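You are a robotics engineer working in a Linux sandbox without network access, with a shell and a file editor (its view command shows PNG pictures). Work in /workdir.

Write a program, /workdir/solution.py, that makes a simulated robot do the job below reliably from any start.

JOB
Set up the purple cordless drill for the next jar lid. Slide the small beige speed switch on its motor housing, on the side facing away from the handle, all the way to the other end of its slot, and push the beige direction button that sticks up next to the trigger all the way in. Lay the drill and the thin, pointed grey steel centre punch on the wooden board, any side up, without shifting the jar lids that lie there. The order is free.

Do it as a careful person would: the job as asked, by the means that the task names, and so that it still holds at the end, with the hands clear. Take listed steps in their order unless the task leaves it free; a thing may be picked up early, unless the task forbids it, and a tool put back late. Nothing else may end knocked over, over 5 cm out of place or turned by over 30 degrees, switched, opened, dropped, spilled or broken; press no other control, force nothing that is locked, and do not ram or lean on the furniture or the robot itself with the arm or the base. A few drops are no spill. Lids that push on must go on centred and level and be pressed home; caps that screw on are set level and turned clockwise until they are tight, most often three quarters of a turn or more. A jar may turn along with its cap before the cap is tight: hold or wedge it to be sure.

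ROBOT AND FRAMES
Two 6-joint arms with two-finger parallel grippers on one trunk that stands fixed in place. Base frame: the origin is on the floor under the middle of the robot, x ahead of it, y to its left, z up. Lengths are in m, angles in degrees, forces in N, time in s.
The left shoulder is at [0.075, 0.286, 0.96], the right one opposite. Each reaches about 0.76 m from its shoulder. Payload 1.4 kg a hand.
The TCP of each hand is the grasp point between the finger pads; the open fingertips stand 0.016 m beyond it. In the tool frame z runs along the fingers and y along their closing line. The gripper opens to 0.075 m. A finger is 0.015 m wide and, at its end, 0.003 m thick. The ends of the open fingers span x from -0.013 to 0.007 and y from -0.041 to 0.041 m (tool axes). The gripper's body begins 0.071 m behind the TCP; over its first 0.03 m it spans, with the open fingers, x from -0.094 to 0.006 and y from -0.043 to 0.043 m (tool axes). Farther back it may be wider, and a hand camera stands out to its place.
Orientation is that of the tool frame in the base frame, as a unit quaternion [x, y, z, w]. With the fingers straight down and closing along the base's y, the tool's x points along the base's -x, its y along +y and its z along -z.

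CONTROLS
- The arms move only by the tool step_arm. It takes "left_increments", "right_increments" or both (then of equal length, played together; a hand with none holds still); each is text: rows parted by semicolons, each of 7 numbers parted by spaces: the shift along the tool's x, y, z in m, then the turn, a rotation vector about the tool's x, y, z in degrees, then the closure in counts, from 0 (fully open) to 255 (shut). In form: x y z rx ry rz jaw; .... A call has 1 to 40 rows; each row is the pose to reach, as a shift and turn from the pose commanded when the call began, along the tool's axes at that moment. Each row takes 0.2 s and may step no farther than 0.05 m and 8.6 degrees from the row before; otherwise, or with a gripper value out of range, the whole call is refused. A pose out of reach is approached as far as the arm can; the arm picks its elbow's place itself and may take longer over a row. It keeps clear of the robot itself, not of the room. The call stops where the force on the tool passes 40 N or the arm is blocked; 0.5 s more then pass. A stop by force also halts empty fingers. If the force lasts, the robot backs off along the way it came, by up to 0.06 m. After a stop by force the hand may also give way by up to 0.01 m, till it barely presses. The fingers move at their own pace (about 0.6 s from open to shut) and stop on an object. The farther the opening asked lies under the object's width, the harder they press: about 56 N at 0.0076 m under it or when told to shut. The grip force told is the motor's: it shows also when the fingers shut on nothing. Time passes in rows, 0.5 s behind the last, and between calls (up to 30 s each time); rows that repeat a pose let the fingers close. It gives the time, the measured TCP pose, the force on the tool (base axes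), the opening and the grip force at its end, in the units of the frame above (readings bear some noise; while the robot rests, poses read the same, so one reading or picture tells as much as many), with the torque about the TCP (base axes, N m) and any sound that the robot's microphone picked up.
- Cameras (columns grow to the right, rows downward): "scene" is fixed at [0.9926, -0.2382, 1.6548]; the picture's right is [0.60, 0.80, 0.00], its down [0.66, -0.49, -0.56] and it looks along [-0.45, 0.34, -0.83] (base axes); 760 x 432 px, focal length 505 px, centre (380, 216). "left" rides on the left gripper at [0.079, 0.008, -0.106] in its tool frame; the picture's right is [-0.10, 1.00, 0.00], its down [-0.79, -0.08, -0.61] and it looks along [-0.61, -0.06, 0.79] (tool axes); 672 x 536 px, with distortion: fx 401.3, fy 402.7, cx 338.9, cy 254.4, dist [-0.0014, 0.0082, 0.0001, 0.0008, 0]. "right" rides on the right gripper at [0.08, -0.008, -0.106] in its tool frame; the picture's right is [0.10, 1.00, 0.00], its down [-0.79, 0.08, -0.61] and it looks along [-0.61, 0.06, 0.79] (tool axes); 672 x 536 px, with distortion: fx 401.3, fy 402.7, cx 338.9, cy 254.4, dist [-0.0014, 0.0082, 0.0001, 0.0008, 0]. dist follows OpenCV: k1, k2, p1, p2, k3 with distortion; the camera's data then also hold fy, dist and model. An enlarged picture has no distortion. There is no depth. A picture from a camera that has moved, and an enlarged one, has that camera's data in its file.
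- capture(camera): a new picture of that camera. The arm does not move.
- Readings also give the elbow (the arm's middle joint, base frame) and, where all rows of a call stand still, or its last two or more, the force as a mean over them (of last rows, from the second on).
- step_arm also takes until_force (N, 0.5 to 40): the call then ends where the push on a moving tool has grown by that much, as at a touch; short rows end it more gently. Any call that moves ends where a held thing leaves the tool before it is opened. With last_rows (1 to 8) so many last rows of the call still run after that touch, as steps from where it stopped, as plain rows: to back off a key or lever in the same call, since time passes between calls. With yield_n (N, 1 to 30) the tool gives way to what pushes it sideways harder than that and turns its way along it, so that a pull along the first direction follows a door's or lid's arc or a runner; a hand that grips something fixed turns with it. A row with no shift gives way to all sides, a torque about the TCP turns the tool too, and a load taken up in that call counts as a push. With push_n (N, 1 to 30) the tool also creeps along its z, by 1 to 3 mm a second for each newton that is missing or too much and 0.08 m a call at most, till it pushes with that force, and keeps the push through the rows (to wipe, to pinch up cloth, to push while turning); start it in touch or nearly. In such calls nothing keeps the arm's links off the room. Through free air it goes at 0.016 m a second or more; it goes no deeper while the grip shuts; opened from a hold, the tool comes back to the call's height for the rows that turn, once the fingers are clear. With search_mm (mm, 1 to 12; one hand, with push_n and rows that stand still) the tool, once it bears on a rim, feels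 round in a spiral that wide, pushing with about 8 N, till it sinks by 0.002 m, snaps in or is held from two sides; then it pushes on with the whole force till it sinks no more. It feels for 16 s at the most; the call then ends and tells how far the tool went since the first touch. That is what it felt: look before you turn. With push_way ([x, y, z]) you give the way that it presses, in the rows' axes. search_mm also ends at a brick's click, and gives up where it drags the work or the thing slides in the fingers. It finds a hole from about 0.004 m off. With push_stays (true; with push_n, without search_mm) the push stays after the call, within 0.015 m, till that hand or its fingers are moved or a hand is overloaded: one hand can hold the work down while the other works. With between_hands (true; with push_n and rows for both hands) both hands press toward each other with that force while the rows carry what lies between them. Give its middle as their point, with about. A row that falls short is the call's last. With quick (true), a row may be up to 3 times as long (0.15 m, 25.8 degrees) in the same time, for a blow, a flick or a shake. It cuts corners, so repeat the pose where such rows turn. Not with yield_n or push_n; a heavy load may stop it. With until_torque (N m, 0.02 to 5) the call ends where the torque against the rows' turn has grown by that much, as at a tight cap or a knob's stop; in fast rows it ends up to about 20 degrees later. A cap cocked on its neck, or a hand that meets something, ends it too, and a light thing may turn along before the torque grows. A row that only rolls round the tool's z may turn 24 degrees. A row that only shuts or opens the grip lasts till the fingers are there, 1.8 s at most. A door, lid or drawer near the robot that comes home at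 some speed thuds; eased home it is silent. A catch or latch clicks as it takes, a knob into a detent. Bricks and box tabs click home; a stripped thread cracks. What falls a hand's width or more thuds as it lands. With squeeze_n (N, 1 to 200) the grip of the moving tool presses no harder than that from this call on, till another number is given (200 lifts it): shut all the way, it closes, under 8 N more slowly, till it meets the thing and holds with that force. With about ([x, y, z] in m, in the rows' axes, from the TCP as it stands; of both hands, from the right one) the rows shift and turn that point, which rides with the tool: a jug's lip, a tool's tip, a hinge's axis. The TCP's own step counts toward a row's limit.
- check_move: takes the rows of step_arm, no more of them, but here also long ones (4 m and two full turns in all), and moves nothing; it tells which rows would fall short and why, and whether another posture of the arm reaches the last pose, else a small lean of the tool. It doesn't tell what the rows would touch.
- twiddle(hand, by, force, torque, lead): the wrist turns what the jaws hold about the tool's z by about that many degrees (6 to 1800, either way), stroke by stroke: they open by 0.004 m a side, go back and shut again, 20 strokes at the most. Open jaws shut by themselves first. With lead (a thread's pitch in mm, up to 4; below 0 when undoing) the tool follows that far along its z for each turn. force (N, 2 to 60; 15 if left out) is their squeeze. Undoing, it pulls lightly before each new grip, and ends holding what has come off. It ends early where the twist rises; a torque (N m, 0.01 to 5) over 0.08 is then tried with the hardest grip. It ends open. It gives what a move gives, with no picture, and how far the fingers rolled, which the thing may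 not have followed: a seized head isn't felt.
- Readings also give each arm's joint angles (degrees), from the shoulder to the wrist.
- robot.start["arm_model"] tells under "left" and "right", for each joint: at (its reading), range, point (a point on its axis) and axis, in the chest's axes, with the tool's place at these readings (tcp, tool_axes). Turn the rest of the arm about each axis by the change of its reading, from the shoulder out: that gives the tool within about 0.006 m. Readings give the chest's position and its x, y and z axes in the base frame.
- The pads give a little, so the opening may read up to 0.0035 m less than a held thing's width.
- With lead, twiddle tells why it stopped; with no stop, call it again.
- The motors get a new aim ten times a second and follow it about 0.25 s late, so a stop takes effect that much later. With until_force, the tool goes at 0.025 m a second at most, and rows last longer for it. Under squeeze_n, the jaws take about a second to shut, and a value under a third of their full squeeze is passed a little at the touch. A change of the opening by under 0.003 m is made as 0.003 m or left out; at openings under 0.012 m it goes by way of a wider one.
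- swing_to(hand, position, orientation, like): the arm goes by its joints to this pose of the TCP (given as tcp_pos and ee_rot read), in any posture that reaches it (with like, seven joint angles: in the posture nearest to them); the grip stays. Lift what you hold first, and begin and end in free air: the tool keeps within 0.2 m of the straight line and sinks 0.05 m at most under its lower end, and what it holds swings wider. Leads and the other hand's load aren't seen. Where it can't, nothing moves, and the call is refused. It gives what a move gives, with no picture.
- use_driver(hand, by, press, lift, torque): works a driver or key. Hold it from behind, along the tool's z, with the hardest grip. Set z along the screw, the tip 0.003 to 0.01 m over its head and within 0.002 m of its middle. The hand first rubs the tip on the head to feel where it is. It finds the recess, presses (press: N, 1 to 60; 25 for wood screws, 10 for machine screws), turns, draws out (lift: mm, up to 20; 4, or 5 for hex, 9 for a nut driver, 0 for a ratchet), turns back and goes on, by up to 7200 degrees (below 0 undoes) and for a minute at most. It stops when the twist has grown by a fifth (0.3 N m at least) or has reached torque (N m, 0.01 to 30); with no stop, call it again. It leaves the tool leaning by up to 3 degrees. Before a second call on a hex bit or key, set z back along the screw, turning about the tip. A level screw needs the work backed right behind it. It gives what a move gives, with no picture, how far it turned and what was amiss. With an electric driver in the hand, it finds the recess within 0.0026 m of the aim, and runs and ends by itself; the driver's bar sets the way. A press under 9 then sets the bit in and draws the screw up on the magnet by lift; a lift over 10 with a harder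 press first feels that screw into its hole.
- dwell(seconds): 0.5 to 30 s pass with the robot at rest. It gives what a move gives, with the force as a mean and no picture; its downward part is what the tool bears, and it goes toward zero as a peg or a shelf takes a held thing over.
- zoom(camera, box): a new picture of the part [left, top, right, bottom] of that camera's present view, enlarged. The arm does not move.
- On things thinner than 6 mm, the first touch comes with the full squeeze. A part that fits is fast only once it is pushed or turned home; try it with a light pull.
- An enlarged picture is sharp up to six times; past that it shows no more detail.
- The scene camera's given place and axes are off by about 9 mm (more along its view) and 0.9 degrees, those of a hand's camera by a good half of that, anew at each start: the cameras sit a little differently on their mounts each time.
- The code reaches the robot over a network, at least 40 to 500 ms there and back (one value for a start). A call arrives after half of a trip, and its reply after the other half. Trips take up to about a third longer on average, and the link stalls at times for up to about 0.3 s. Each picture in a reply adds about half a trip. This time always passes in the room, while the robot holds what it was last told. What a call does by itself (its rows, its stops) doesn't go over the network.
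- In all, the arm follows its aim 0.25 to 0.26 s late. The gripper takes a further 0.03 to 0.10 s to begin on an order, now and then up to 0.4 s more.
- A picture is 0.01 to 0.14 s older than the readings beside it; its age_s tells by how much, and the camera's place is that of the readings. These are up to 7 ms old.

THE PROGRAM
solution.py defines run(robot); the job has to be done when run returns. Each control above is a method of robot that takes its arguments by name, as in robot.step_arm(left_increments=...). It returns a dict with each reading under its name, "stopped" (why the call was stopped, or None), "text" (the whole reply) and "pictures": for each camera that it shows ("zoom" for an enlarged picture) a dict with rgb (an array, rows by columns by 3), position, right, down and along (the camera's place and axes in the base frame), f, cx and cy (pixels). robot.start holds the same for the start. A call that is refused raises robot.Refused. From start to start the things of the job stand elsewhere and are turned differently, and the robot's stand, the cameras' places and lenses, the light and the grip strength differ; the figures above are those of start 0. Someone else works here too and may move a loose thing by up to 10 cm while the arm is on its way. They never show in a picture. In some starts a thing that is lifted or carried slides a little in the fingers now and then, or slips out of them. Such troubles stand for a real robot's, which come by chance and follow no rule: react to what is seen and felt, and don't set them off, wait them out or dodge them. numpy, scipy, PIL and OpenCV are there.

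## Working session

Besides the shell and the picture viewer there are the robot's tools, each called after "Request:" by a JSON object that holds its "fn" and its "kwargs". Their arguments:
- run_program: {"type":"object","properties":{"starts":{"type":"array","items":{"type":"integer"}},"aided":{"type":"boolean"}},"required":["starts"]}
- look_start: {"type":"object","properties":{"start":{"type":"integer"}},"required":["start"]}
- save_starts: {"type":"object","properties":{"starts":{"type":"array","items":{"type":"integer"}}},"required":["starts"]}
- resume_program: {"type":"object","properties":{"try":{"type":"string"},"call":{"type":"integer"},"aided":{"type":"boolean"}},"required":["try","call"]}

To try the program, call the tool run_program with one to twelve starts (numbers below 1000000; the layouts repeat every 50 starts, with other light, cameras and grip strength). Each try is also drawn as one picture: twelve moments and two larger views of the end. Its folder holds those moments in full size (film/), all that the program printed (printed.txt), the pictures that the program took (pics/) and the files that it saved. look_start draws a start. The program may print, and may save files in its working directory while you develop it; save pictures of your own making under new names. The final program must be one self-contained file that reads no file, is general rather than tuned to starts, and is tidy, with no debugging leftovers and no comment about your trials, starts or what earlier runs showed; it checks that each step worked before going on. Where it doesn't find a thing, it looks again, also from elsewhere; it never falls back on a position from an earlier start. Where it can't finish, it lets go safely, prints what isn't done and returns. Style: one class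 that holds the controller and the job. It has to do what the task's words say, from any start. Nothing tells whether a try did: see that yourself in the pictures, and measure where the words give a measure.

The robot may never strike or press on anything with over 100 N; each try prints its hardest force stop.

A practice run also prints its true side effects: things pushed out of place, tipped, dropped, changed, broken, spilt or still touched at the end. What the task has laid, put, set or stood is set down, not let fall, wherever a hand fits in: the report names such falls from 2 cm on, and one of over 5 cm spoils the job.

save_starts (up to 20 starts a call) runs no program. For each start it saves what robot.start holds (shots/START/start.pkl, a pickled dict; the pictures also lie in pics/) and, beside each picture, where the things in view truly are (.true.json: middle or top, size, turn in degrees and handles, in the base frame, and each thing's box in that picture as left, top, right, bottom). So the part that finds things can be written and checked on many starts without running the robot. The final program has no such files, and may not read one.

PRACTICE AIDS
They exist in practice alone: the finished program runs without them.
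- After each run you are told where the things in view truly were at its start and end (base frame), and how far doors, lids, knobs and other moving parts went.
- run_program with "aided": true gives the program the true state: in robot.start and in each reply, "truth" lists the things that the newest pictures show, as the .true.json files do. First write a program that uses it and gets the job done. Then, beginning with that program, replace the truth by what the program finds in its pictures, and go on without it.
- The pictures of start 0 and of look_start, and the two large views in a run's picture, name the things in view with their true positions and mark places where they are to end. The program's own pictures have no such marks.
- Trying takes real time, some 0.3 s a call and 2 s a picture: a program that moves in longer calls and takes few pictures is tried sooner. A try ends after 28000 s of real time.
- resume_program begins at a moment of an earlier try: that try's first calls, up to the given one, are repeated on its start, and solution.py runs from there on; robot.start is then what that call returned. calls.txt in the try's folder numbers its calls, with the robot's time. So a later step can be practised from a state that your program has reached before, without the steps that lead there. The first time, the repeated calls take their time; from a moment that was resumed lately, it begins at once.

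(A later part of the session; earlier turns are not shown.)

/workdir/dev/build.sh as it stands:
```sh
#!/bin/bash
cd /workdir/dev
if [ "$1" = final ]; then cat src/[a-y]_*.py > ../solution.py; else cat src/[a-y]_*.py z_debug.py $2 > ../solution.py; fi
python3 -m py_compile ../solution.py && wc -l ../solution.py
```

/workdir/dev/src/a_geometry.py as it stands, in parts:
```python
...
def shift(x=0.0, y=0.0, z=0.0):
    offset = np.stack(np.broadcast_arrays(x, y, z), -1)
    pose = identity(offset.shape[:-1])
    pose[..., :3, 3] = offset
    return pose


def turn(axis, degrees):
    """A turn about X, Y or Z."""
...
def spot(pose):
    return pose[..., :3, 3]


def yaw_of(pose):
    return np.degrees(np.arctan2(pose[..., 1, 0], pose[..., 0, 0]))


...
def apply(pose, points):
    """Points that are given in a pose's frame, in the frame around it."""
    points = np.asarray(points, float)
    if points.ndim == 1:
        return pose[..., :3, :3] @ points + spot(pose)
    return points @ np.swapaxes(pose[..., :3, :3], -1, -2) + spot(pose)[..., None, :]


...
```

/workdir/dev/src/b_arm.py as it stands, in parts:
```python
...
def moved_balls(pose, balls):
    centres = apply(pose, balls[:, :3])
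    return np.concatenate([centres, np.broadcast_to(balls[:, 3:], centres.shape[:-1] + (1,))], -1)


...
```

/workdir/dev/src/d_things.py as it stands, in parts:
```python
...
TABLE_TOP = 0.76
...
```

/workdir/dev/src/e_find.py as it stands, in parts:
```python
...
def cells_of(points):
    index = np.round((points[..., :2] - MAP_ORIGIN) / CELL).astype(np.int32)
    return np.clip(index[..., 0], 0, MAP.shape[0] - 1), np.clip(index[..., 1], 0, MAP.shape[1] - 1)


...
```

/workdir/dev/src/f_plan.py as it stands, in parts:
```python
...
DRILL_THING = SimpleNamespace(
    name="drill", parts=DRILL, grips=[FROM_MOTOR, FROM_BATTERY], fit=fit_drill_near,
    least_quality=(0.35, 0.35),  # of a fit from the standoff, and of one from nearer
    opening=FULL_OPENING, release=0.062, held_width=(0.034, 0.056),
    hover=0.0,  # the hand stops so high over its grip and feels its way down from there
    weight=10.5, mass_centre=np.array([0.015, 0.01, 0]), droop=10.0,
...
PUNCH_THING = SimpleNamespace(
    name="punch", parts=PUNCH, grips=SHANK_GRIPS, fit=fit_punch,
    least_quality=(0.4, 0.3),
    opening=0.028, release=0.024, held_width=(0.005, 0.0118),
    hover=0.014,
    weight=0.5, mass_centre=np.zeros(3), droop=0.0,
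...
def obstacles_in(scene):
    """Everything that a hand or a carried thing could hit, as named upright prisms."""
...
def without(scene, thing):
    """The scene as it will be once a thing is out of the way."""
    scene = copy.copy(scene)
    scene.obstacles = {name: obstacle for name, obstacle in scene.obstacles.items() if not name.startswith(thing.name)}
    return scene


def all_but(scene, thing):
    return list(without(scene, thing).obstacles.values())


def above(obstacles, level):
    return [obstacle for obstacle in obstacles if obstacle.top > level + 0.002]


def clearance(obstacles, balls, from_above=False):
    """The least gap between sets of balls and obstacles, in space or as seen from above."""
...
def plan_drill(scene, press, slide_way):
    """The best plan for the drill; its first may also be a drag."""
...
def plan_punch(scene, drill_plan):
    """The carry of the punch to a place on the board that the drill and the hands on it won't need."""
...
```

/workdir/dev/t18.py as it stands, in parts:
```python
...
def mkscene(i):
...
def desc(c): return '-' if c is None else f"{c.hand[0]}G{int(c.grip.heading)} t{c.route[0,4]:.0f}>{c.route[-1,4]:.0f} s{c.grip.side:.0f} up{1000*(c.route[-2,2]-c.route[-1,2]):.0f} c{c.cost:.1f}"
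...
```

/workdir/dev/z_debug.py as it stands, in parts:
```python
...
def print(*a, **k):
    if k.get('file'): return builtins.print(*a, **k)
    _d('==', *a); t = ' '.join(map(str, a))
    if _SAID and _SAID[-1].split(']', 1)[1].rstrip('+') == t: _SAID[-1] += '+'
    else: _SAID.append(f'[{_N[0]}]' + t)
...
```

```bash
cd /workdir/dev; cp -r src bak/src_ctx8c; cat > t62.py <<'E'
# fuzz: things moved by up to 10 cm
from t18 import *
import traceback
for i in map(int,sys.argv[1:]):
    rng=np.random.default_rng(i); sc=mkscene(i); D0,P0=sc.poses['drill'],sc.poses['punch']
    for name,thing,pose in (('drill',DRILL_THING,D0),('punch',PUNCH_THING,P0)):
        for _ in range(200):
            a=rng.uniform(0,6.28); d=rng.uniform(.06,.1); M=shift(d*np.cos(a),d*np.sin(a))@pose@turn(Z,rng.uniform(-20,20))
            sup=sc.support[TABLE_TOP][cells_of(apply(M,thing.feet))].min(); gap=clearance(above(all_but(sc,thing),TABLE_TOP),moved_balls(M,thing.balls),True)
            if sup>0 and gap>0.005: break
        sc.poses[name]=M; sc.obstacles=obstacles_in(sc)
    try:
        plan=plan_drill(without(sc,PUNCH_THING),True,-1)
        print(i,'D',spot(sc.poses['drill'])[:2].round(2),round(yaw_of(sc.poses['drill'])),f'{plan.cost:.1f}','|',desc(plan.first),'|',desc(plan.last),end=' ')
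        pc=plan_punch(sc,plan); print('| P',spot(sc.poses['punch'])[:2].round(2),desc(pc),flush=True)
    except RuntimeError as e: print(i,e,spot(sc.poses['punch'])[:2].round(2),flush=True)
    except Exception: traceback.print_exc(file=sys.stdout)
E
(python3 t62.py $(seq 0 2 49) > /tmp/f0.txt 2>&1 & python3 t62.py $(seq 1 2 49) > /tmp/f1.txt 2>&1; wait); cat /tmp/f0.txt /tmp/f1.txt | sort -n | sed 's/ s0//g; s/ up[0-9]*//g' | cut -c1-130
```

```text
0 D [ 0.76 -0.15] 152 32.2 | rG180 t38>38 s10 c11.0 | lG78 t35>35 c7.5 | P [ 0.4  -0.05] lG0 t38>38 c11.5
1 D [ 0.67 -0.18] 132 24.1 | rG180 t30>30 c6.2 | lG78 t35>35 c6.8 | P [0.3  0.04] lG180 t0>0 c6.2
2 D [ 0.71 -0.15] 144 23.8 | rG180 t38>38 c7.2 | lG78 t35>35 c6.6 | P [0.4  0.18] lG0 t30>30 c8.2
3 D [ 0.7  -0.16] 147 26.8 | rG180 t30>30 c6.6 | lG78 t35>35 c7.8 | P [0.22 0.09] lG180 t15>15 s-12 c11.4
4 D [ 0.78 -0.22] 154 71.3 | rG180 t38>38 s10 c35.2 | lG78 t35>35 c5.2 | P [ 0.55 -0.08] lG0 t38>38 s12 c11.1
5 D [ 0.67 -0.28] 136 22.5 | rG180 t20>20 c6.0 | lG78 t35>35 c6.7 | P [0.29 0.21] lG0 t-10>-10 s12 c10.5
6 D [ 0.6  -0.25] 130 16.7 | rG-102 t30>38 c13.8 | - | P [ 0.32 -0.01] lG0 t-10>-10 c7.0
7 D [ 0.68 -0.09] 150 23.2 | rG180 t38>38 c7.8 | lG78 t35>35 c5.2 | P [0.32 0.03] lG0 t0>0 s-12 c9.6
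8 D [ 0.73 -0.29] 131 28.8 | rG180 t38>38 c8.7 | lG78 t35>35 c6.7 | P [0.48 0.02] lG0 t0>0 s12 c8.8
9 D [ 0.65 -0.21] 139 18.8 | rG-102 t38>10 c11.7 | lG78 t35>35 c5.1 | P [0.29 0.04] lG0 t0>0 c6.6
10 D [ 0.7  -0.21] 148 24.2 | rG180 t30>30 c6.5 | lG78 t35>35 c5.2 | P [0.38 0.01] lG0 t0>0 c6.9
11 D [ 0.67 -0.15] 152 30.6 | rG180 t20>20 c6.0 | lG78 t35>35 c7.7 | P [0.25 0.04] lG0 t0>0 c8.0
12 D [ 0.67 -0.06] 124 24.2 | lG180 t38>38 c7.3 | lG78 t35>35 c6.8 | P [0.42 0.02] lG180 t38>38 c9.7
13 D [ 0.7  -0.27] 147 23.9 | rG180 t30>30 c6.6 | lG78 t35>35 c5.3 | P [0.23 0.1 ] lG180 t-10>-10 c8.2
14 D [ 0.64 -0.23] 143 19.3 | rG-102 t38>10 c10.0 | lG78 t35>42 c7.6 | P [0.42 0.02] lG0 t30>30 c9.2
15 D [ 0.72 -0.17] 121 27.4 | rG0 t0>0 s-16 c10.9 | lG78 t35>35 c7.1 | P [ 0.33 -0.03] lG180 t38>38 c10.3
16 D [ 0.55 -0.09] 116 16.1 | rG-102 t30>10 c7.6 | lG78 t35>35 c6.6 | P [0.3  0.15] lG180 t0>0 c6.4
17 D [ 0.67 -0.25] 137 21.6 | rG180 t20>20 c6.5 | lG78 t35>35 c5.2 | P [0.35 0.04] lG0 t0>0 c7.2
18 D [ 0.57 -0.14] 126 15.7 | rG-102 t30>10 c7.7 | lG78 t35>35 c5.3 | P [0.44 0.02] lG0 t15>15 c8.2
19 D [ 0.38 -0.51] 99 14.2 | rG-102 t10>0 c6.1 | rG78 t35>35 c5.6 | P [ 0.22 -0.12] rG180 t0>0 s12 c11.4
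20 D [ 0.62 -0.12] 120 20.5 | rG-102 t38>10 c10.2 | lG78 t35>42 c8.3 | P [0.24 0.13] lG0 t30>30 c13.0
21 D [ 0.62 -0.24] 143 15.7 | rG-102 t30>10 c8.8 | lG78 t35>35 c5.1 | P [0.25 0.12] lG0 t0>0 c8.2
22 D [ 0.63 -0.11] 119 18.3 | rG-102 t38>20 c10.2 | lG78 t35>35 c6.6 | P [0.36 0.06] lG180 t30>30 c8.3
23 D [ 0.38 -0.27] 75 27.1 | rG-102 t0>0 c5.4 | rG78 t35>48 c20.3 | P [0.55 0.37] lG0 t38>38 c13.0
24 D [ 0.6  -0.13] 138 18.1 | rG-102 t30>10 c9.0 | lG78 t35>35 c5.7 | P [ 0.36 -0.05] lG0 t15>15 c8.4
25 D [ 0.63 -0.11] 124 19.6 | rG-102 t38>10 c12.4 | lG78 t35>35 c5.5 | P [0.24 0.14] lG0 t0>0 c7.9
26 D [ 0.6  -0.23] 118 22.3 | rG-102 t30>10 c7.9 | lG78 t35>42 c12.8 | P [0.34 0.07] lG180 t38>38 c17.5
27 D [ 0.74 -0.16] 127 30.8 | rG180 t38>38 s16 c12.1 | lG78 t35>35 c6.9 | P [0.59 0.03] lG180 t38>38 c11.4
28 D [ 0.73 -0.31] 146 28.4 | rG180 t38>38 c7.1 | lG78 t35>35 c7.0 | P [0.39 0.02] lG180 t15>15 c9.0
29 D [ 0.75 -0.14] 136 30.7 | rG180 t38>38 s16 c12.4 | lG78 t35>35 c6.6 | P [0.42 0.21] lG0 t0>0 s-12 c12.2
30 D [ 0.64 -0.12] 119 21.0 | rG-102 t38>10 c12.9 | lG78 t35>35 c5.2 | P [ 0.28 -0.  ] lG180 t0>0 s-12 c8.5
31 D [ 0.69 -0.23] 142 25.9 | rG180 t30>30 c6.3 | lG78 t35>35 c7.6 | P [0.32 0.13] lG0 t15>15 c9.3
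32 D [ 0.76 -0.25] 148 36.4 | rG180 t38>38 c10.7 | - | P [ 0.35 -0.01] lG180 t0>0 c7.7
33 D [ 0.52 -0.13] 151 17.9 | rG-102 t20>10 c8.1 | lG78 t35>35 c6.7 | P [0.27 0.15] lG0 t15>15 c8.6
34 D [ 0.8  -0.19] 125 120.0 | - | - | P [ 0.54 -0.11] lG0 t38>38 s12 c10.9
35 D [ 0.67 -0.13] 152 22.2 | rG180 t30>30 c6.6 | lG78 t35>35 c5.2 | P [ 0.52 -0.04] lG0 t38>38 c9.5
36 D [ 0.67 -0.13] 151 22.7 | rG180 t30>30 c6.4 | lG78 t35>35 c6.6 | P [0.27 0.06] lG0 t-10>-10 c7.9
37 D [ 0.62 -0.26] 133 16.3 | rG-102 t30>10 c8.1 | lG78 t35>35 c6.6 | P [0.41 0.2 ] lG180 t0>0 c7.4
38 D [ 0.6  -0.22] 144 22.8 | rG-102 t30>10 c9.3 | lG78 t35>42 c11.5 | P [ 0.43 -0.04] lG0 t38>38 c10.6
39 D [ 0.63 -0.2 ] 120 17.6 | rG-102 t30>20 c9.6 | lG78 t35>35 c6.6 | P [0.36 0.11] lG180 t-22>-22 c8.2
40 D [ 0.75 -0.2 ] 152 27.1 | rG180 t38>38 c8.8 | lG78 t35>35 c6.6 | P [0.37 0.04] lG180 t30>30 c8.5
41 D [ 0.76 -0.26] 120 49.7 | rG180 t38>38 s16 c13.7 | lG78 t28>35 c10.0 | P [0.25 0.16] lG180 t38>38 c10.2
42 D [ 0.65 -0.27] 149 19.9 | rG-102 t38>10 c12.3 | lG78 t35>35 c5.3 | P [0.27 0.16] lG0 t0>0 c7.3
43 D [ 0.68 -0.27] 124 22.3 | rG180 t30>30 c7.1 | lG78 t35>35 c5.1 | P [0.25 0.08] lG180 t-10>-10 c8.3
44 D [ 0.72 -0.18] 131 28.7 | rG180 t30>30 s10 c9.3 | lG78 t35>42 c9.4 | P [0.44 0.02] lG180 t38>38 c12.6
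45 D [ 0.7 -0.3] 146 22.6 | rG180 t30>30 c7.0 | lG78 t35>35 c5.2 | P [0.34 0.03] lG0 t15>15 c7.9
46 D [ 0.65 -0.2 ] 126 16.8 | rG-102 t38>38 c14.1 | - | P [ 0.4  -0.05] lG180 t15>15 c7.0
47 D [ 0.75 -0.17] 128 30.8 | rG180 t38>38 s16 c12.4 | lG78 t35>35 c6.5 | P [0.46 0.08] lG180 t38>38 c16.4
48 D [ 0.57 -0.07] 136 16.5 | rG-102 t30>20 c9.9 | lG78 t35>35 c5.1 | P [0.35 0.09] lG180 t0>0 c6.8
49 D [ 0.58 -0.13] 131 16.2 | rG-102 t30>10 c7.8 | lG78 t35>35 c6.8 | P [0.37 0.01] lG180 t38>38 c9.1
```

```bash
cd /workdir/dev; python3 audit.py 25 29 | awk '$3<35 || $4<25 || $10<10' ; sed -n '/^class DrillJob/,/# ---- handling/p' ../solution.py | sed -n '150,290p'
```

```text
25/23 zone 24 22 z 826 90 798 feet 16 80 gaps 8 23 5 moved [0] bt
25/46 zone 27 79 z 826 90 798 feet 15 53 gaps 123 72 64 moved [0] bt
26/56 zone 31 28 z 826 90 798 feet 10 41 gaps 108 40 44 moved [0] bt
027_start68 no truth
027_start70 no truth
027_start72 no truth
027_start74 no truth
027_start77 no truth
027_start78 no truth
027_start79 no truth
027_start80 no truth
027_start81 no truth
027_start83 no truth
28/87 zone 33 83 z 826 90 798 feet 25 69 gaps 52 87 21 moved [0, 0, 0] bt
28/88 zone 47 -84 z 826 90 811 feet 21 12 gaps 36 0 177 moved [0, 0, 0] bt
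28/90 zone -42 92 z 816 101 798 feet -57 77 gaps 39 30 8 moved [22, 18, 6] bt
    def park(self, choice):
        """Take both arms out of the fixed camera's way, to their first or their second choice of places."""
        eye = np.array(self.robot.start["pictures"]["scene"]["position"])
        for hand in sorted(HANDS, key=lambda hand: -OUTWARD[hand] * self.tool(hand)[1, 3]):
            poses = parking_poses(hand, eye)
            elsewhere = poses[length(spot(poses - poses[0])) > 0.15]
            self.skew[hand] = identity()
            self.renew_command(hand)
            self.travel(hand, (poses, elsewhere)[choice][0])
            self.set_opening(hand, FULL_OPENING)

    def viewpoints(self):
        """Ever more views of the table: from the fixed camera with the arms out of its way, then from the hands."""
        for choice in (0, 1):
            self.park(choice)
            if self.scene_correction is None:
                self.scene_correction = camera_correction(self.capture("scene"))
            yield "scene", self.capture("scene")
        for hand in HANDS:
            for heading, radius in ((-40, 0.3), (-10, 0.3), (20, 0.3), (-45, 0.45), (-15, 0.45), (15, 0.45)):
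                place = shift(*arm_base(hand)[:2], 1.0) @ turn(Z, OUTWARD[hand] * heading) @ shift(x=radius)
                self.travel(hand, place @ pointing(0, 100 * (radius - 0.45)))
                yield hand, self.capture(hand)
            self.park(0)

    def punch_credit(self, guess):
        """A bar needs less proof where the punch should be, and more far from there or where it has been doubted."""
        credit = -0.1 * sum(length(spot(guess - pose)) < 0.03 for pose in self.doubts)
        if "punch" in self.scene.poses:
            away = length(spot(guess - self.scene.poses["punch"]))
            credit += np.interp(away, (0.03, 0.04, 0.15, 0.16), (0.12, 0, 0, -0.1))
        return credit

    def find_punch(self, camera, view, board):
        """The bar that looks most like the punch; failing that, the punch's last pose if that is out of sight."""
        known = [self.scene.poses["punch"]] if "punch" in self.scene.poses else []
        best, best_quality = None, 0.5
        for guess in sorted(punch_guesses(view, board) + known, key=self.punch_credit, reverse=True)[:12]:
            found = fit_punch(self.close_up(camera, view, spot(guess)), guess, 0.02, (0, 180))
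            if found.seen > 0.5 and found.quality + self.punch_credit(guess) > best_quality:
                centre = resting_place(view, board, spot(found.pose), PUNCH_HALF_HEIGHT)
                best, best_quality = flat(*centre, yaw_of(found.pose)), found.quality + self.punch_credit(guess)
            if best_quality > 0.62:
                break
        if best is None and known and camera == "scene":
            if not in_sight(view, project(view, apply(known[0], PUNCH_THING.balls[:, :3]))).all():
                return known[0]
        return best

    def doubt(self, thing, pose):
        """From close by, the thing wasn't at this pose."""
        self.doubts.append(pose)
        self.scene.poses.pop(thing.name, None)

    def survey(self):
        """Find the board, the lids, the drill and the punch, and where the table is free."""
        board = drill = punch = None
        views = []
        for camera, view in self.viewpoints():
            views.append(view)
            board = find_board(view) if board is None else board
            drill = find_drill(view, board) if drill is None else drill
            if drill is not None:
                hide_parts(view, DRILL, drill, 2)
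            if board is not None:
                punch = self.find_punch(camera, view, board) if punch is None else punch
            missing = [name for name, pose in (("board", board), ("drill", drill), ("punch", punch)) if pose is None]
            if not missing:
                self.park(0)
                self.scene = make_scene(self.scene, views, board, drill, punch)
                return
        self.vain_surveys += 1
        self.doubts.clear()
        self.scene.poses = {name: pose for name, pose in self.scene.poses.items() if name not in missing}
        raise RuntimeError("can't find the " + " and the ".join(missing))

    def calibrate(self, hand):
        """Find out how a hand's camera sits, from where it sees its own fingertips."""
        if hand in self.mount:
            return
        best_quality = 0.5
        for pose in poses_before_bare_table(self.scene, hand):
            self.travel(hand, pose)
            tool = self.tool(hand)
            found = fit_fingertips(make_view(self.robot.capture(camera=hand)["pictures"][hand], identity()), tool)
            if found.quality > best_quality:
                best_quality, self.mount[hand] = found.quality, spot(inverse(tool) @ found.pose)
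            if best_quality > 0.75:
                break
        if hand not in self.mount:
            raise RuntimeError(f"can't make out the {hand} fingertips")

    def look_from(self, hand, thing, guess, tool, back):
        """Look at a thing from so far back along the fingers from a tool pose in its frame.

        That the thing seems tilted against the guess tells how the wrist is skewed.
        """
        self.reach(hand, guess @ tool @ shift(z=-back), LOADED, 0.001 + back / 15)
        view = self.capture(hand)
        found = thing.fit(view, guess, 0.036 if back == STANDOFF else 0.012)
        if found.quality < thing.least_quality[back != STANDOFF] or found.seen < 0.25:
            self.doubt(thing, guess)
            raise RuntimeError(f"the {thing.name} isn't where it was seen")
        now = self.tool(hand)
        tilt = Rotation.from_rotvec(np.cross(found.pose[:3, 2], guess[:3, 2]))
        righting = make_pose(spot(now), tilt) @ shift(*-spot(now))
        self.skew[hand] = self.skew[hand] @ inverse(now) @ righting @ now
        self.settle(hand)
        return SimpleNamespace(pose=righting @ found.pose, view=view, pose_in_view=found.pose)

    def approach(self, hand, thing, tool, opening):
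        """Bring a hand near a tool pose in a thing's frame, guided by its camera; returns the last look."""
        self.calibrate(hand)
        pose = self.scene.poses[thing.name]
        self.at_work[hand] = thing
        self.travel(hand, pose @ tool @ shift(z=-STANDOFF))
        self.set_opening(hand, opening)
        pose = self.look_from(hand, thing, pose, tool, STANDOFF).pose
        return self.look_from(hand, thing, pose, tool, NEAR)

    def check_board(self, carry):
        """Before a thing is set down, make sure that the board is still where it was."""
        view = self.capture("scene")
        for pose in hanging_poses(carry.thing, carry.grip, self.tool(carry.hand)):
            hide_parts(view, carry.thing.parts, pose, 6)
        if board_has_moved(view, self.scene.board):
            raise RuntimeError("the board has been moved")

    # ---- handling
```

```bash
cd /workdir/dev; ./build.sh; python3 -c "
import random; random.seed(9)
L=[23,26,32,38,41,4,8,19,1,3]
print([50*random.randrange(20,19000)+l for l in L])"
```

```text
1879 ../solution.py
[759573, 612626, 438682, 227988, 305991, 11504, 555308, 824769, 760751, 133403]
```

Request:
{"fn": "run_program", "kwargs": {"starts": [759573,612626,438682,227988,305991,11504,555308,824769,760751,133403], "aided": true}}

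```text
start 759573: the program ran to its end; ended at 437 s after 235 calls; force stops 0; side effects: none; picture: runs/031_start759573/film.png
truly, at the start (base frame, m): drill speed switch middle [0.322, -0.174, 0.793], slid to 0.0 (shut 0.0, open 0.009); drill direction switch middle [0.383, -0.182, 0.797], slid to 0.004 (shut -0.004, open 0.004); cordless drill middle [0.412, -0.188, 0.793], turned 90.0 degrees; backing board top [0.734, 0.053, 0.793], turned 179.0 degrees; centre punch middle [0.491, 0.295, 0.765], turned 123.0 degrees; pine backing board middle [0.684, 0.053, 0.776], turned 179.0 degrees; drill chuck middle [0.351, -0.091, 0.793], turned to -0.0 degrees (shut 0.0, open 360.0); drill trigger middle [0.401, -0.165, 0.793], slid to -0.0 (shut 0.0, open 0.007); battery pack middle [0.509, -0.194, 0.793], turned 90.0 degrees; screw band middle [0.526, -0.007, 0.801], turned -106.0 degrees; pilot-holed jar lid middle [0.526, -0.007, 0.796], turned -106.0 degrees; screw band middle [0.62, 0.095, 0.801], turned -120.0 degrees; drilled jar lid middle [0.62, 0.095, 0.796], turned -120.0 degrees
truly, at the end (base frame, m): drill speed switch middle [0.755, 0.046, 0.829], slid to 0.009 (shut 0.0, open 0.009); cordless drill middle [0.682, -0.007, 0.827], turned -51.0 degrees; backing board top [0.734, 0.053, 0.793], turned 179.0 degrees; centre punch middle [0.685, 0.133, 0.798], turned 164.0 degrees; pine backing board middle [0.684, 0.053, 0.776], turned 179.0 degrees; bottle cap middle [0.56, -0.53, 0.977], turned -105.0 degrees
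truly, parts that move: drill speed switch slides from 0 (shut) to 9 (open) mm: 0 at the start, 0 to 9 on the way, 9 at the end; drill direction switch slides from -4 (shut) to 4 (open) mm: 4 at the start, -4 to 4 on the way, -4 at the end; drill chuck turns from 0 (shut) to 360 (open) degrees: -0 at the start, -0.1 to -0 on the way, -0.1 at the end; drill trigger slides from 0 (shut) to 7 (open) mm: -0 at the start, -0 to -0 on the way, -0 at the end; clippers handle turns from 0 (shut) to 20 (open) degrees: 20 at the start, 20 to 20 on the way, 20 at the end; kitchen scale tare button slides from 0 (shut) to 2 (open) mm: -0 at the start, -0 to -0 on the way, -0 at the end
[9]punch l0 c13 [43]drill r-102 c6 [73]press [98]slide [121]Trouble: the left hand stays 13 mm off its aim. [136]drill r-102 c6 [163]slide [210]drill r78 c17 [235]The job is done. cpu 98

start 612626: the program ran to its end; ended at 377 s after 195 calls; force stops 0; side effects: none; picture: runs/031_start612626/film.png
truly, at the start (base frame, m): drill speed switch middle [0.598, -0.284, 0.793], slid to 0.0 (shut 0.0, open 0.009); cordless drill middle [0.672, -0.231, 0.793], turned 135.0 degrees; backing board top [0.742, 0.224, 0.793], turned -130.0 degrees; centre punch middle [0.354, 0.172, 0.765], turned -56.0 degrees; pine backing board middle [0.711, 0.185, 0.776], turned -130.0 degrees; chalk marker middle [0.354, 0.327, 0.768], turned -41.0 degrees; tall chalkboard sticker middle [0.269, 0.354, 0.761], turned -49.0 degrees; marker cap middle [0.387, 0.366, 0.768], turned -41.0 degrees; sticker card middle [0.297, 0.417, 0.76], turned -49.0 degrees; oval chalkboard sticker middle [0.257, 0.422, 0.761], turned -49.0 degrees; screw band middle [0.638, 0.161, 0.801], turned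 -69.0 degrees; drilled jar lid middle [0.638, 0.161, 0.796], turned -69.0 degrees; long chalkboard sticker middle [0.312, 0.429, 0.761], turned -49.0 degrees; screw band middle [0.657, 0.025, 0.801], turned -55.0 degrees; pilot-holed jar lid middle [0.657, 0.025, 0.796], turned -55.0 degrees; oval chalkboard sticker middle [0.362, 0.435, 0.761], turned -49.0 degrees
truly, at the end (base frame, m): cordless drill middle [0.711, 0.282, 0.826], turned -71.0 degrees; backing board top [0.743, 0.224, 0.793], turned -130.0 degrees; centre punch middle [0.69, 0.211, 0.798], turned -46.0 degrees; pine backing board middle [0.711, 0.185, 0.776], turned -130.0 degrees; binder cover middle [0.141, 0.609, 0.792], turned to -0.0 degrees (shut 0.0, open 100.0); punched card page middle [0.145, 0.605, 0.764], turned -39.0 degrees; ring binder middle [0.141, 0.608, 0.774], turned -39.0 degrees; oval chalkboard sticker middle [0.257, 0.422, 0.761], turned -49.0 degrees; oval chalkboard sticker middle [0.221, 0.39, 0.761], turned -49.0 degrees; square chalkboard sticker middle [0.324, 0.48, 0.761], turned -49.0 degrees; sticker card middle [0.297, 0.417, 0.76], turned -49.0 degrees; long chalkboard sticker middle [0.312, 0.429, 0.761], turned -49.0 degrees; tall chalkboard sticker middle [0.269, 0.354, 0.761], turned -49.0 degrees; oval chalkboard sticker middle [0.362, 0.435, 0.761], turned -49.0 degrees; chalk marker middle [0.414, 0.57, 0.768], turned -122.0 degrees; chalk marker middle [0.354, 0.327, 0.768], turned -41.0 degrees
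truly, parts that move: drill speed switch slides from 0 (shut) to 9 (open) mm: 0 at the start, 0 to 9 on the way, 9 at the end; binder cover turns from 0 (shut) to 100 (open) degrees: -0 at the start, -0 to -0 on the way, -0 at the end; drill direction switch slides from -4 (shut) to 4 (open) mm: 4 at the start, -4 to 4 on the way, -4 at the end; clippers handle turns from 0 (shut) to 20 (open) degrees: 20 at the start, 20 to 20 on the way, 20 at the end; drill trigger slides from 0 (shut) to 7 (open) mm: -0 at the start, -0 to -0 on the way, -0 at the end; drill chuck turns from 0 (shut) to 360 (open) degrees: -0 at the start, -0 to -0 on the way, -0 at the end; binder spine turns from 0 (shut) to 88 (open) degrees: -0 at the start, -0 to -0 on the way, -0 at the end
[10]punch l180 c18 [44]drill r180 c6 [73]drill r-102 c8 [98]press [124]slide [167]drill l78 c12 [195]The job is done. cpu 69

start 438682: the program ran to its end; ended at 354 s after 193 calls; force stops 0; side effects: none; picture: runs/031_start438682/film.png
truly, at the start (base frame, m): drill speed switch middle [0.598, -0.284, 0.793], slid to 0.0 (shut 0.0, open 0.009); drill direction switch middle [0.647, -0.247, 0.797], slid to 0.004 (shut -0.004, open 0.004); cordless drill middle [0.672, -0.231, 0.793], turned 135.0 degrees; backing board top [0.554, 0.036, 0.793], turned 128.0 degrees; centre punch middle [0.258, 0.021, 0.765], turned 13.0 degrees; pine backing board middle [0.522, 0.075, 0.776], turned 128.0 degrees; screw band middle [0.376, 0.159, 0.801], turned -157.0 degrees; pilot-holed jar lid middle [0.376, 0.159, 0.796], turned -157.0 degrees; drill chuck middle [0.56, -0.205, 0.793], turned to -0.0 degrees (shut 0.0, open 360.0); screw band middle [0.513, 0.151, 0.801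], turned -171.0 degrees; drilled jar lid middle [0.513, 0.151, 0.796], turned -171.0 degrees; drill trigger middle [0.648, -0.222, 0.793], slid to -0.0 (shut 0.0, open 0.007)
truly, at the end (base frame, m): drill speed switch middle [0.684, -0.032, 0.826], slid to 0.009 (shut 0.0, open 0.009); cordless drill middle [0.596, -0.009, 0.826], turned -102.0 degrees; backing board top [0.554, 0.036, 0.793], turned 128.0 degrees; centre punch middle [0.434, 0.059, 0.798], turned 65.0 degrees; pine backing board middle [0.522, 0.075, 0.776], turned 128.0 degrees
truly, parts that move: drill speed switch slides from 0 (shut) to 9 (open) mm: 0 at the start, 0 to 9 on the way, 9 at the end; drill direction switch slides from -4 (shut) to 4 (open) mm: 4 at the start, -4 to 4 on the way, -4 at the end; drill chuck turns from 0 (shut) to 360 (open) degrees: -0 at the start, -0.1 to -0 on the way, -0.1 at the end; drill trigger slides from 0 (shut) to 7 (open) mm: -0 at the start, -0 to -0 on the way, -0 at the end; clippers handle turns from 0 (shut) to 20 (open) degrees: 20 at the start, 20 to 20 on the way, 20 at the end
[9]punch l180 c9 [46]drill r180 c6 [75]drill r-102 c12 [99]press [122]slide [166]drill l78 c10 [193]The job is done. cpu 56

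start 227988: the program ran to its end; ended at 417 s after 201 calls; force stops 0; side effects: none; picture: runs/031_start227988/film.png
truly, at the start (base frame, m): drill speed switch middle [0.598, -0.284, 0.793], slid to 0.0 (shut 0.0, open 0.009); drill direction switch middle [0.647, -0.247, 0.797], slid to 0.004 (shut -0.004, open 0.004); cordless drill middle [0.672, -0.231, 0.793], turned 135.0 degrees; backing board top [0.692, 0.17, 0.793], turned -149.0 degrees; centre punch middle [0.393, 0.009, 0.765], turned 111.0 degrees; pine backing board middle [0.65, 0.143, 0.776], turned -149.0 degrees; screw band middle [0.548, 0.009, 0.801], turned -74.0 degrees; pilot-holed jar lid middle [0.548, 0.009, 0.796], turned -74.0 degrees; chalk marker middle [0.354, 0.327, 0.768], turned -41.0 degrees; screw band middle [0.573, 0.144, 0.801], turned -88.0 degrees; drilled jar lid middle [0.573, 0.144, 0.796], turned -88.0 degrees; tall chalkboard sticker middle [0.269, 0.354, 0.761], turned -49.0 degrees; drill chuck middle [0.56, -0.205, 0.793], turned to -0.0 degrees (shut 0.0, open 360.0); marker cap middle [0.387, 0.366, 0.768], turned -41.0 degrees; oval chalkboard sticker middle [0.221, 0.39, 0.761], turned -49.0 degrees
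truly, at the end (base frame, m): drill speed switch middle [0.794, 0.284, 0.826], slid to 0.009 (shut 0.0, open 0.009); drill direction switch middle [0.735, 0.27, 0.822], slid to -0.004 (shut -0.004, open 0.004); cordless drill middle [0.705, 0.27, 0.826], turned -78.0 degrees; backing board top [0.692, 0.17, 0.793], turned -149.0 degrees; centre punch middle [0.695, 0.162, 0.798], turned 163.0 degrees; pine backing board middle [0.65, 0.143, 0.776], turned -149.0 degrees; binder cover middle [0.141, 0.609, 0.792], turned to -0.0 degrees (shut 0.0, open 100.0); punched card page middle [0.145, 0.605, 0.764], turned -39.0 degrees; punched card page middle [0.145, 0.605, 0.763], turned -39.0 degrees; ring binder middle [0.141, 0.608, 0.774], turned -39.0 degrees; oval chalkboard sticker middle [0.257, 0.422, 0.761], turned -49.0 degrees; oval chalkboard sticker middle [0.221, 0.39, 0.761], turned -49.0 degrees; square chalkboard sticker middle [0.324, 0.48, 0.761], turned -49.0 degrees; sticker card middle [0.297, 0.417, 0.76], turned -49.0 degrees; long chalkboard sticker middle [0.312, 0.429, 0.761], turned -49.0 degrees; tall chalkboard sticker middle [0.269, 0.354, 0.761], turned -49.0 degrees
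truly, parts that move: drill speed switch slides from 0 (shut) to 9 (open) mm: 0 at the start, 0 to 9 on the way, 9 at the end; drill direction switch slides from -4 (shut) to 4 (open) mm: 4 at the start, -4 to 4 on the way, -4 at the end; drill chuck turns from 0 (shut) to 360 (open) degrees: -0 at the start, -0 to -0 on the way, -0 at the end; binder cover turns from 0 (shut) to 100 (open) degrees: -0 at the start, -0 to -0 on the way, -0 at the end; drill trigger slides from 0 (shut) to 7 (open) mm: -0 at the start, -0 to -0 on the way, -0 at the end
[9]punch l0 c10 [49]drill r180 c6 [79]drill r-102 c8 [108]press [131]slide [175]drill l78 c10 [201]The job is done. cpu 83

start 305991: the program ran to its end; ended at 440 s after 202 calls; force stops 0; side effects: none; picture: runs/031_start305991/film.png
truly, at the start (base frame, m): cordless drill middle [0.672, -0.23, 0.793], turned 135.0 degrees; backing board top [0.637, 0.109, 0.793], turned -143.0 degrees; centre punch middle [0.294, 0.109, 0.765], turned -93.0 degrees; pine backing board middle [0.597, 0.079, 0.776], turned -143.0 degrees; screw band middle [0.521, 0.072, 0.801], turned -82.0 degrees; drilled jar lid middle [0.521, 0.072, 0.796], turned -82.0 degrees; screw band middle [0.509, -0.065, 0.801], turned -68.0 degrees; pilot-holed jar lid middle [0.509, -0.065, 0.796], turned -68.0 degrees; chalk marker middle [0.354, 0.328, 0.768], turned -41.0 degrees; tall chalkboard sticker middle [0.269, 0.354, 0.761], turned -49.0 degrees; marker cap middle [0.387, 0.366, 0.768], turned -41.0 degrees; sticker card middle [0.297, 0.417, 0.76], turned -49.0 degrees; drill chuck middle [0.56, -0.204, 0.793], turned to -0.0 degrees (shut 0.0, open 360.0)
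truly, at the end (base frame, m): drill direction switch middle [0.717, 0.146, 0.822], slid to -0.004 (shut -0.004, open 0.004); cordless drill middle [0.693, 0.164, 0.826], turned -116.0 degrees; backing board top [0.637, 0.109, 0.793], turned -143.0 degrees; centre punch middle [0.573, 0.124, 0.798], turned -34.0 degrees; pine backing board middle [0.597, 0.079, 0.776], turned -143.0 degrees
truly, parts that move: drill chuck turns from 0 (shut) to 360 (open) degrees: -0 at the start, -0.1 to -0 on the way, -0.1 at the end; drill direction switch slides from -4 (shut) to 4 (open) mm: 4 at the start, -4 to 4 on the way, -4 at the end; drill trigger slides from 0 (shut) to 7 (open) mm: -0 at the start, -0 to -0 on the way, -0 at the end; clippers handle turns from 0 (shut) to 20 (open) degrees: 20 at the start, 20 to 20 on the way, 20 at the end; drill speed switch slides from 0 (shut) to 9 (open) mm: 0 at the start, 0 to 9 on the way, 9 at the end; binder cover turns from 0 (shut) to 100 (open) degrees: -0 at the start, -0 to -0 on the way, -0 at the end; binder spine turns from 0 (shut) to 88 (open) degrees: -0 at the start, -0 to -0 on the way, -0 at the end
[9]punch l180 c10 [47]drill r180 c6 [84]drill r-102 c14 [110]press [135]slide [178]drill l78 c14 [202]The job is done. cpu 113

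start 11504: the program ran to its end; ended at 478 s after 242 calls; force stops 0; side effects: none; picture: runs/031_start11504/film.png
truly, at the start (base frame, m): drill speed switch middle [0.634, -0.249, 0.793], slid to 0.0 (shut 0.0, open 0.009); drill direction switch middle [0.682, -0.211, 0.797], slid to 0.004 (shut -0.004, open 0.004); cordless drill middle [0.707, -0.195, 0.793], turned 135.0 degrees; backing board top [0.609, 0.208, 0.793], turned 40.0 degrees; centre punch middle [0.53, -0.034, 0.765], turned 90.0 degrees; pine backing board middle [0.647, 0.241, 0.776], turned 40.0 degrees; chalk marker middle [0.389, 0.363, 0.768], turned -41.0 degrees; tall chalkboard sticker middle [0.304, 0.39, 0.761], turned -49.0 degrees; marker cap middle [0.422, 0.401, 0.768], turned -41.0 degrees; oval chalkboard sticker middle [0.256, 0.426, 0.761], turned -49.0 degrees; sticker card middle [0.332, 0.453, 0.76], turned -49.0 degrees; oval chalkboard sticker middle [0.292, 0.457, 0.761], turned -49.0 degrees; long chalkboard sticker middle [0.347, 0.465, 0.761], turned -49.0 degrees; oval chalkboard sticker middle [0.398, 0.47, 0.761], turned -49.0 degrees; drill chuck middle [0.595, -0.169, 0.793], turned to -0.0 degrees (shut 0.0, open 360.0)
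truly, at the end (base frame, m): drill speed switch middle [0.644, 0.114, 0.826], slid to 0.009 (shut 0.0, open 0.009); cordless drill middle [0.574, 0.17, 0.826], turned -126.0 degrees; centre punch middle [0.617, 0.27, 0.798], turned 127.0 degrees; pine backing board middle [0.647, 0.241, 0.776], turned 40.0 degrees; binder cover middle [0.176, 0.644, 0.792], turned to -0.0 degrees (shut 0.0, open 100.0); punched card page middle [0.18, 0.641, 0.764], turned -39.0 degrees; ring binder middle [0.177, 0.644, 0.774], turned -39.0 degrees; oval chalkboard sticker middle [0.256, 0.426, 0.761], turned -49.0 degrees; oval chalkboard sticker middle [0.292, 0.457, 0.761], turned -49.0 degrees; sticker card middle [0.332, 0.453, 0.76], turned -49.0 degrees; long chalkboard sticker middle [0.347, 0.465, 0.761], turned -49.0 degrees; tall chalkboard sticker middle [0.304, 0.39, 0.761], turned -49.0 degrees; square chalkboard sticker middle [0.36, 0.516, 0.761], turned -49.0 degrees; oval chalkboard sticker middle [0.398, 0.47, 0.761], turned -49.0 degrees; chalk marker middle [0.389, 0.363, 0.768], turned -41.0 degrees; chalk marker middle [0.449, 0.605, 0.768], turned -122.0 degrees
truly, parts that move: drill speed switch slides from 0 (shut) to 9 (open) mm: 0 at the start, 0 to 9 on the way, 9 at the end; drill direction switch slides from -4 (shut) to 4 (open) mm: 4 at the start, -4 to 4 on the way, -4 at the end; drill chuck turns from 0 (shut) to 360 (open) degrees: -0 at the start, -0.1 to -0 on the way, -0.1 at the end; binder cover turns from 0 (shut) to 100 (open) degrees: -0 at the start, -0 to -0 on the way, -0 at the end; drill trigger slides from 0 (shut) to 7 (open) mm: -0 at the start, -0 to -0 on the way, -0 at the end; binder rings turns from 0 (shut) to 35 (open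) degrees: -0 at the start, -0 to -0 on the way, -0 at the end; binder spine turns from 0 (shut) to 88 (open) degrees: -0 at the start, -0 to -0 on the way, -0 at the end
[11]punch l0 c9 [21]Trouble: the left hand stays 13 mm off its aim. [30]punch l0 c11 [38]Trouble: the left hand stays 15 mm off its aim. [47]punch l0 c12 [79]drill r180 c7 [108]drill r-102 c8 [132]press [158]slide [207]drill l78 c6 [242]The job is done. cpu 116

start 555308: the program ran to its end; ended at 1081 s after 456 calls; force stops 0; side effects: none; picture: runs/031_start555308/film.png
truly, at the start (base frame, m): cordless drill middle [0.707, -0.195, 0.793], turned 135.0 degrees; backing board top [0.56, 0.204, 0.793], turned -33.0 degrees; centre punch middle [0.446, -0.052, 0.765], turned 58.0 degrees; pine backing board middle [0.602, 0.177, 0.776], turned -33.0 degrees; chalk marker middle [0.389, 0.363, 0.768], turned -41.0 degrees; screw band middle [0.635, 0.107, 0.801], turned 28.0 degrees; drilled jar lid middle [0.635, 0.107, 0.796], turned 28.0 degrees; drill chuck middle [0.595, -0.169, 0.793], turned to -0.0 degrees (shut 0.0, open 360.0)
truly, at the end (base frame, m): drill speed switch middle [0.576, 0.335, 0.826], slid to 0.009 (shut 0.0, open 0.009); drill direction switch middle [0.532, 0.293, 0.822], slid to -0.004 (shut -0.004, open 0.004); cordless drill middle [0.507, 0.277, 0.826], turned -47.0 degrees; backing board top [0.56, 0.204, 0.793], turned -33.0 degrees; centre punch middle [0.59, 0.187, 0.798], turned 61.0 degrees; pine backing board middle [0.602, 0.177, 0.776], turned -33.0 degrees
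truly, parts that move: drill chuck turns from 0 (shut) to 360 (open) degrees: -0 at the start, -0.2 to -0 on the way, -0.2 at the end; drill speed switch slides from 0 (shut) to 9 (open) mm: 0 at the start, 0 to 9 on the way, 9 at the end; binder cover turns from 0 (shut) to 100 (open) degrees: -0 at the start, -0 to -0 on the way, -0 at the end; drill trigger slides from 0 (shut) to 7 (open) mm: -0 at the start, -0 to -0 on the way, -0 at the end; drill direction switch slides from -4 (shut) to 4 (open) mm: 4 at the start, -4 to 4 on the way, -4 at the end; clippers handle turns from 0 (shut) to 20 (open) degrees: 20 at the start, 20 to 20 on the way, 20 at the end; binder spine turns from 0 (shut) to 88 (open) degrees: -0 at the start, -0 to -0 on the way, -0 at the end
[42]Trouble: can't find the board and the punch. [48]punch l0 c9 [82]drill r180 c8 [127]drill r-102 c19 [139]Trouble: the board has been moved. [170]drill r-102 c21 [182]Trouble: the board has been moved. [196]drill r-102 c12 [222]press [265]punch l180 c22 [269]Trouble: the punch isn't where it was seen. [311]Trouble: can't find the punch. [346]punch l0 c14 [350]Trouble: the punch isn't where it was seen. [359]slide [418]punch l180 c21 [422]Trouble: the punch isn't where it was seen. [431]drill l78 c9 [456]The job is done. cpu 177

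start 824769: the program ran to its end; ended at 334 s after 171 calls; force stops 0; side effects: none; picture: runs/031_start824769/film.png
truly, at the start (base frame, m): drill speed switch middle [0.222, -0.524, 0.793], slid to 0.0 (shut 0.0, open 0.009); drill direction switch middle [0.283, -0.532, 0.797], slid to 0.004 (shut -0.004, open 0.004); cordless drill middle [0.312, -0.538, 0.793], turned 90.0 degrees; backing board top [0.59, -0.172, 0.793], turned -106.0 degrees; centre punch middle [0.201, -0.058, 0.765], turned 92.0 degrees; pine backing board middle [0.577, -0.22, 0.776], turned -106.0 degrees; drill chuck middle [0.251, -0.441, 0.793], turned to -0.0 degrees (shut 0.0, open 360.0); drill trigger middle [0.301, -0.515, 0.793], slid to -0.0 (shut 0.0, open 0.007); battery pack middle [0.409, -0.544, 0.793], turned 90.0 degrees; screw band middle [0.52, -0.272, 0.801], turned -44.0 degrees; drilled jar lid middle [0.52, -0.272, 0.796], turned -44.0 degrees; chalk marker middle [0.482, 0.081, 0.768], turned -86.0 degrees; tall chalkboard sticker middle [0.441, 0.16, 0.761], turned -94.0 degrees; screw band middle [0.595, -0.388, 0.801], turned -30.0 degrees; pilot-holed jar lid middle [0.595, -0.388, 0.796], turned -30.0 degrees; marker cap middle [0.532, 0.085, 0.768], turned -86.0 degrees
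truly, at the end (base frame, m): drill speed switch middle [0.688, -0.078, 0.826], slid to 0.009 (shut 0.0, open 0.009); drill direction switch middle [0.63, -0.096, 0.822], slid to -0.004 (shut -0.004, open 0.004); cordless drill middle [0.6, -0.099, 0.826], turned -73.0 degrees; backing board top [0.59, -0.172, 0.793], turned -106.0 degrees; centre punch middle [0.63, -0.219, 0.798], turned -73.0 degrees; pine backing board middle [0.577, -0.22, 0.776], turned -106.0 degrees
truly, parts that move: drill speed switch slides from 0 (shut) to 9 (open) mm: 0 at the start, 0 to 9 on the way, 9 at the end; drill direction switch slides from -4 (shut) to 4 (open) mm: 4 at the start, -4 to 4 on the way, -4 at the end; drill chuck turns from 0 (shut) to 360 (open) degrees: -0 at the start, -0.1 to -0 on the way, -0.1 at the end; drill trigger slides from 0 (shut) to 7 (open) mm: -0 at the start, -0 to -0 on the way, -0 at the end; clippers handle turns from 0 (shut) to 20 (open) degrees: 20 at the start, 20 to 20 on the way, 20 at the end; binder cover turns from 0 (shut) to 100 (open) degrees: -0 at the start, -0 to -0 on the way, -0 at the end; binder rings turns from 0 (shut) to 35 (open) degrees: -0 at the start, -0 to -0 on the way, -0 at the end; binder spine turns from 0 (shut) to 88 (open) degrees: -0 at the start, -0 to -0 on the way, -0 at the end
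[9]punch r180 c15 [46]drill r-102 c7 [72]press [101]slide [146]drill r78 c9 [171]The job is done. cpu 64

start 760751: the program ran to its end; ended at 331 s after 162 calls; force stops 0; side effects: none; picture: runs/031_start760751/film.png
truly, at the start (base frame, m): drill speed switch middle [0.527, -0.213, 0.793], slid to 0.0 (shut 0.0, open 0.009); drill direction switch middle [0.576, -0.176, 0.797], slid to 0.004 (shut -0.004, open 0.004); cordless drill middle [0.601, -0.16, 0.793], turned 135.0 degrees; backing board top [0.446, 0.253, 0.793], turned -37.0 degrees; centre punch middle [0.202, 0.034, 0.765], turned -50.0 degrees; pine backing board middle [0.487, 0.223, 0.776], turned -37.0 degrees; screw band middle [0.514, 0.152, 0.801], turned 24.0 degrees; drilled jar lid middle [0.514, 0.152, 0.796], turned 24.0 degrees; drill chuck middle [0.489, -0.134, 0.793], turned to -0.0 degrees (shut 0.0, open 360.0); chalk marker middle [0.283, 0.398, 0.768], turned -41.0 degrees; drill trigger middle [0.577, -0.151, 0.793], slid to -0.0 (shut 0.0, open 0.007); tall chalkboard sticker middle [0.198, 0.425, 0.761], turned -49.0 degrees; marker cap middle [0.316, 0.437, 0.768], turned -41.0 degrees; screw band middle [0.65, 0.179, 0.801], turned 38.0 degrees; pilot-holed jar lid middle [0.65, 0.179, 0.796], turned 38.0 degrees
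truly, at the end (base frame, m): cordless drill middle [0.406, 0.311, 0.826], turned -24.0 degrees; backing board top [0.446, 0.253, 0.793], turned -37.0 degrees; centre punch middle [0.484, 0.239, 0.798], turned 47.0 degrees; pine backing board middle [0.487, 0.223, 0.776], turned -37.0 degrees; oval chalkboard sticker middle [0.186, 0.492, 0.761], turned -49.0 degrees; oval chalkboard sticker middle [0.15, 0.461, 0.761], turned -49.0 degrees; sticker card middle [0.226, 0.488, 0.76], turned -49.0 degrees; long chalkboard sticker middle [0.241, 0.5, 0.761], turned -49.0 degrees; binder cover middle [0.07, 0.679, 0.792], turned to -0.0 degrees (shut 0.0, open 100.0); square chalkboard sticker middle [0.253, 0.551, 0.761], turned -49.0 degrees; tall chalkboard sticker middle [0.198, 0.425, 0.761], turned -49.0 degrees; oval chalkboard sticker middle [0.292, 0.506, 0.761], turned -49.0 degrees; punched card page middle [0.074, 0.676, 0.764], turned -39.0 degrees; ring binder middle [0.07, 0.679, 0.774], turned -39.0 degrees; chalk marker middle [0.283, 0.398, 0.768], turned -41.0 degrees; marker cap middle [0.316, 0.437, 0.768], turned -41.0 degrees
truly, parts that move: drill speed switch slides from 0 (shut) to 9 (open) mm: 0 at the start, 0 to 9 on the way, 9 at the end; drill direction switch slides from -4 (shut) to 4 (open) mm: 4 at the start, -4 to 4 on the way, -4 at the end; drill chuck turns from 0 (shut) to 360 (open) degrees: -0 at the start, -0.1 to -0 on the way, -0.1 at the end; drill trigger slides from 0 (shut) to 7 (open) mm: -0 at the start, -0 to -0 on the way, -0 at the end; binder cover turns from 0 (shut) to 100 (open) degrees: -0 at the start, -0 to -0 on the way, -0 at the end
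[9]punch l180 c12 [44]drill r-102 c9 [72]press [96]slide [137]drill l78 c8 [162]The job is done. cpu 64

start 133403: the program ran to its end; ended at 341 s after 176 calls; force stops 0; side effects: none; picture: runs/031_start133403/film.png
truly, at the start (base frame, m): cordless drill middle [0.637, -0.195, 0.793], turned 135.0 degrees; backing board top [0.608, 0.232, 0.793], turned -141.0 degrees; centre punch middle [0.298, 0.072, 0.765], turned -107.0 degrees; pine backing board middle [0.57, 0.2, 0.776], turned -141.0 degrees; screw band middle [0.486, 0.053, 0.801], turned -66.0 degrees; pilot-holed jar lid middle [0.486, 0.053, 0.796], turned -66.0 degrees; screw band middle [0.494, 0.191, 0.801], turned -80.0 degrees; drilled jar lid middle [0.494, 0.191, 0.796], turned -80.0 degrees; chalk marker middle [0.318, 0.363, 0.768], turned -41.0 degrees; marker cap middle [0.351, 0.401, 0.768], turned -41.0 degrees; drill chuck middle [0.525, -0.169, 0.793], turned to -0.0 degrees (shut 0.0, open 360.0); sticker card middle [0.261, 0.453, 0.76], turned -49.0 degrees
truly, at the end (base frame, m): cordless drill middle [0.651, 0.267, 0.826], turned -112.0 degrees; backing board top [0.608, 0.232, 0.793], turned -141.0 degrees; centre punch middle [0.573, 0.156, 0.798], turned -134.0 degrees; pine backing board middle [0.57, 0.2, 0.776], turned -141.0 degrees
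truly, parts that move: drill chuck turns from 0 (shut) to 360 (open) degrees: -0 at the start, -0.1 to -0 on the way, -0.1 at the end; drill trigger slides from 0 (shut) to 7 (open) mm: -0 at the start, -0 to -0 on the way, -0 at the end; drill speed switch slides from 0 (shut) to 9 (open) mm: 0 at the start, 0 to 9 on the way, 9 at the end; drill direction switch slides from -4 (shut) to 4 (open) mm: 4 at the start, -4 to 4 on the way, -4 at the end; clippers handle turns from 0 (shut) to 20 (open) degrees: 20 at the start, 20 to 20 on the way, 20 at the end; binder cover turns from 0 (shut) to 100 (open) degrees: -0 at the start, -0 to -0 on the way, -0 at the end
[9]punch l180 c9 [50]drill r-102 c11 [80]press [107]slide [151]drill l78 c8 [176]The job is done. cpu 52
```

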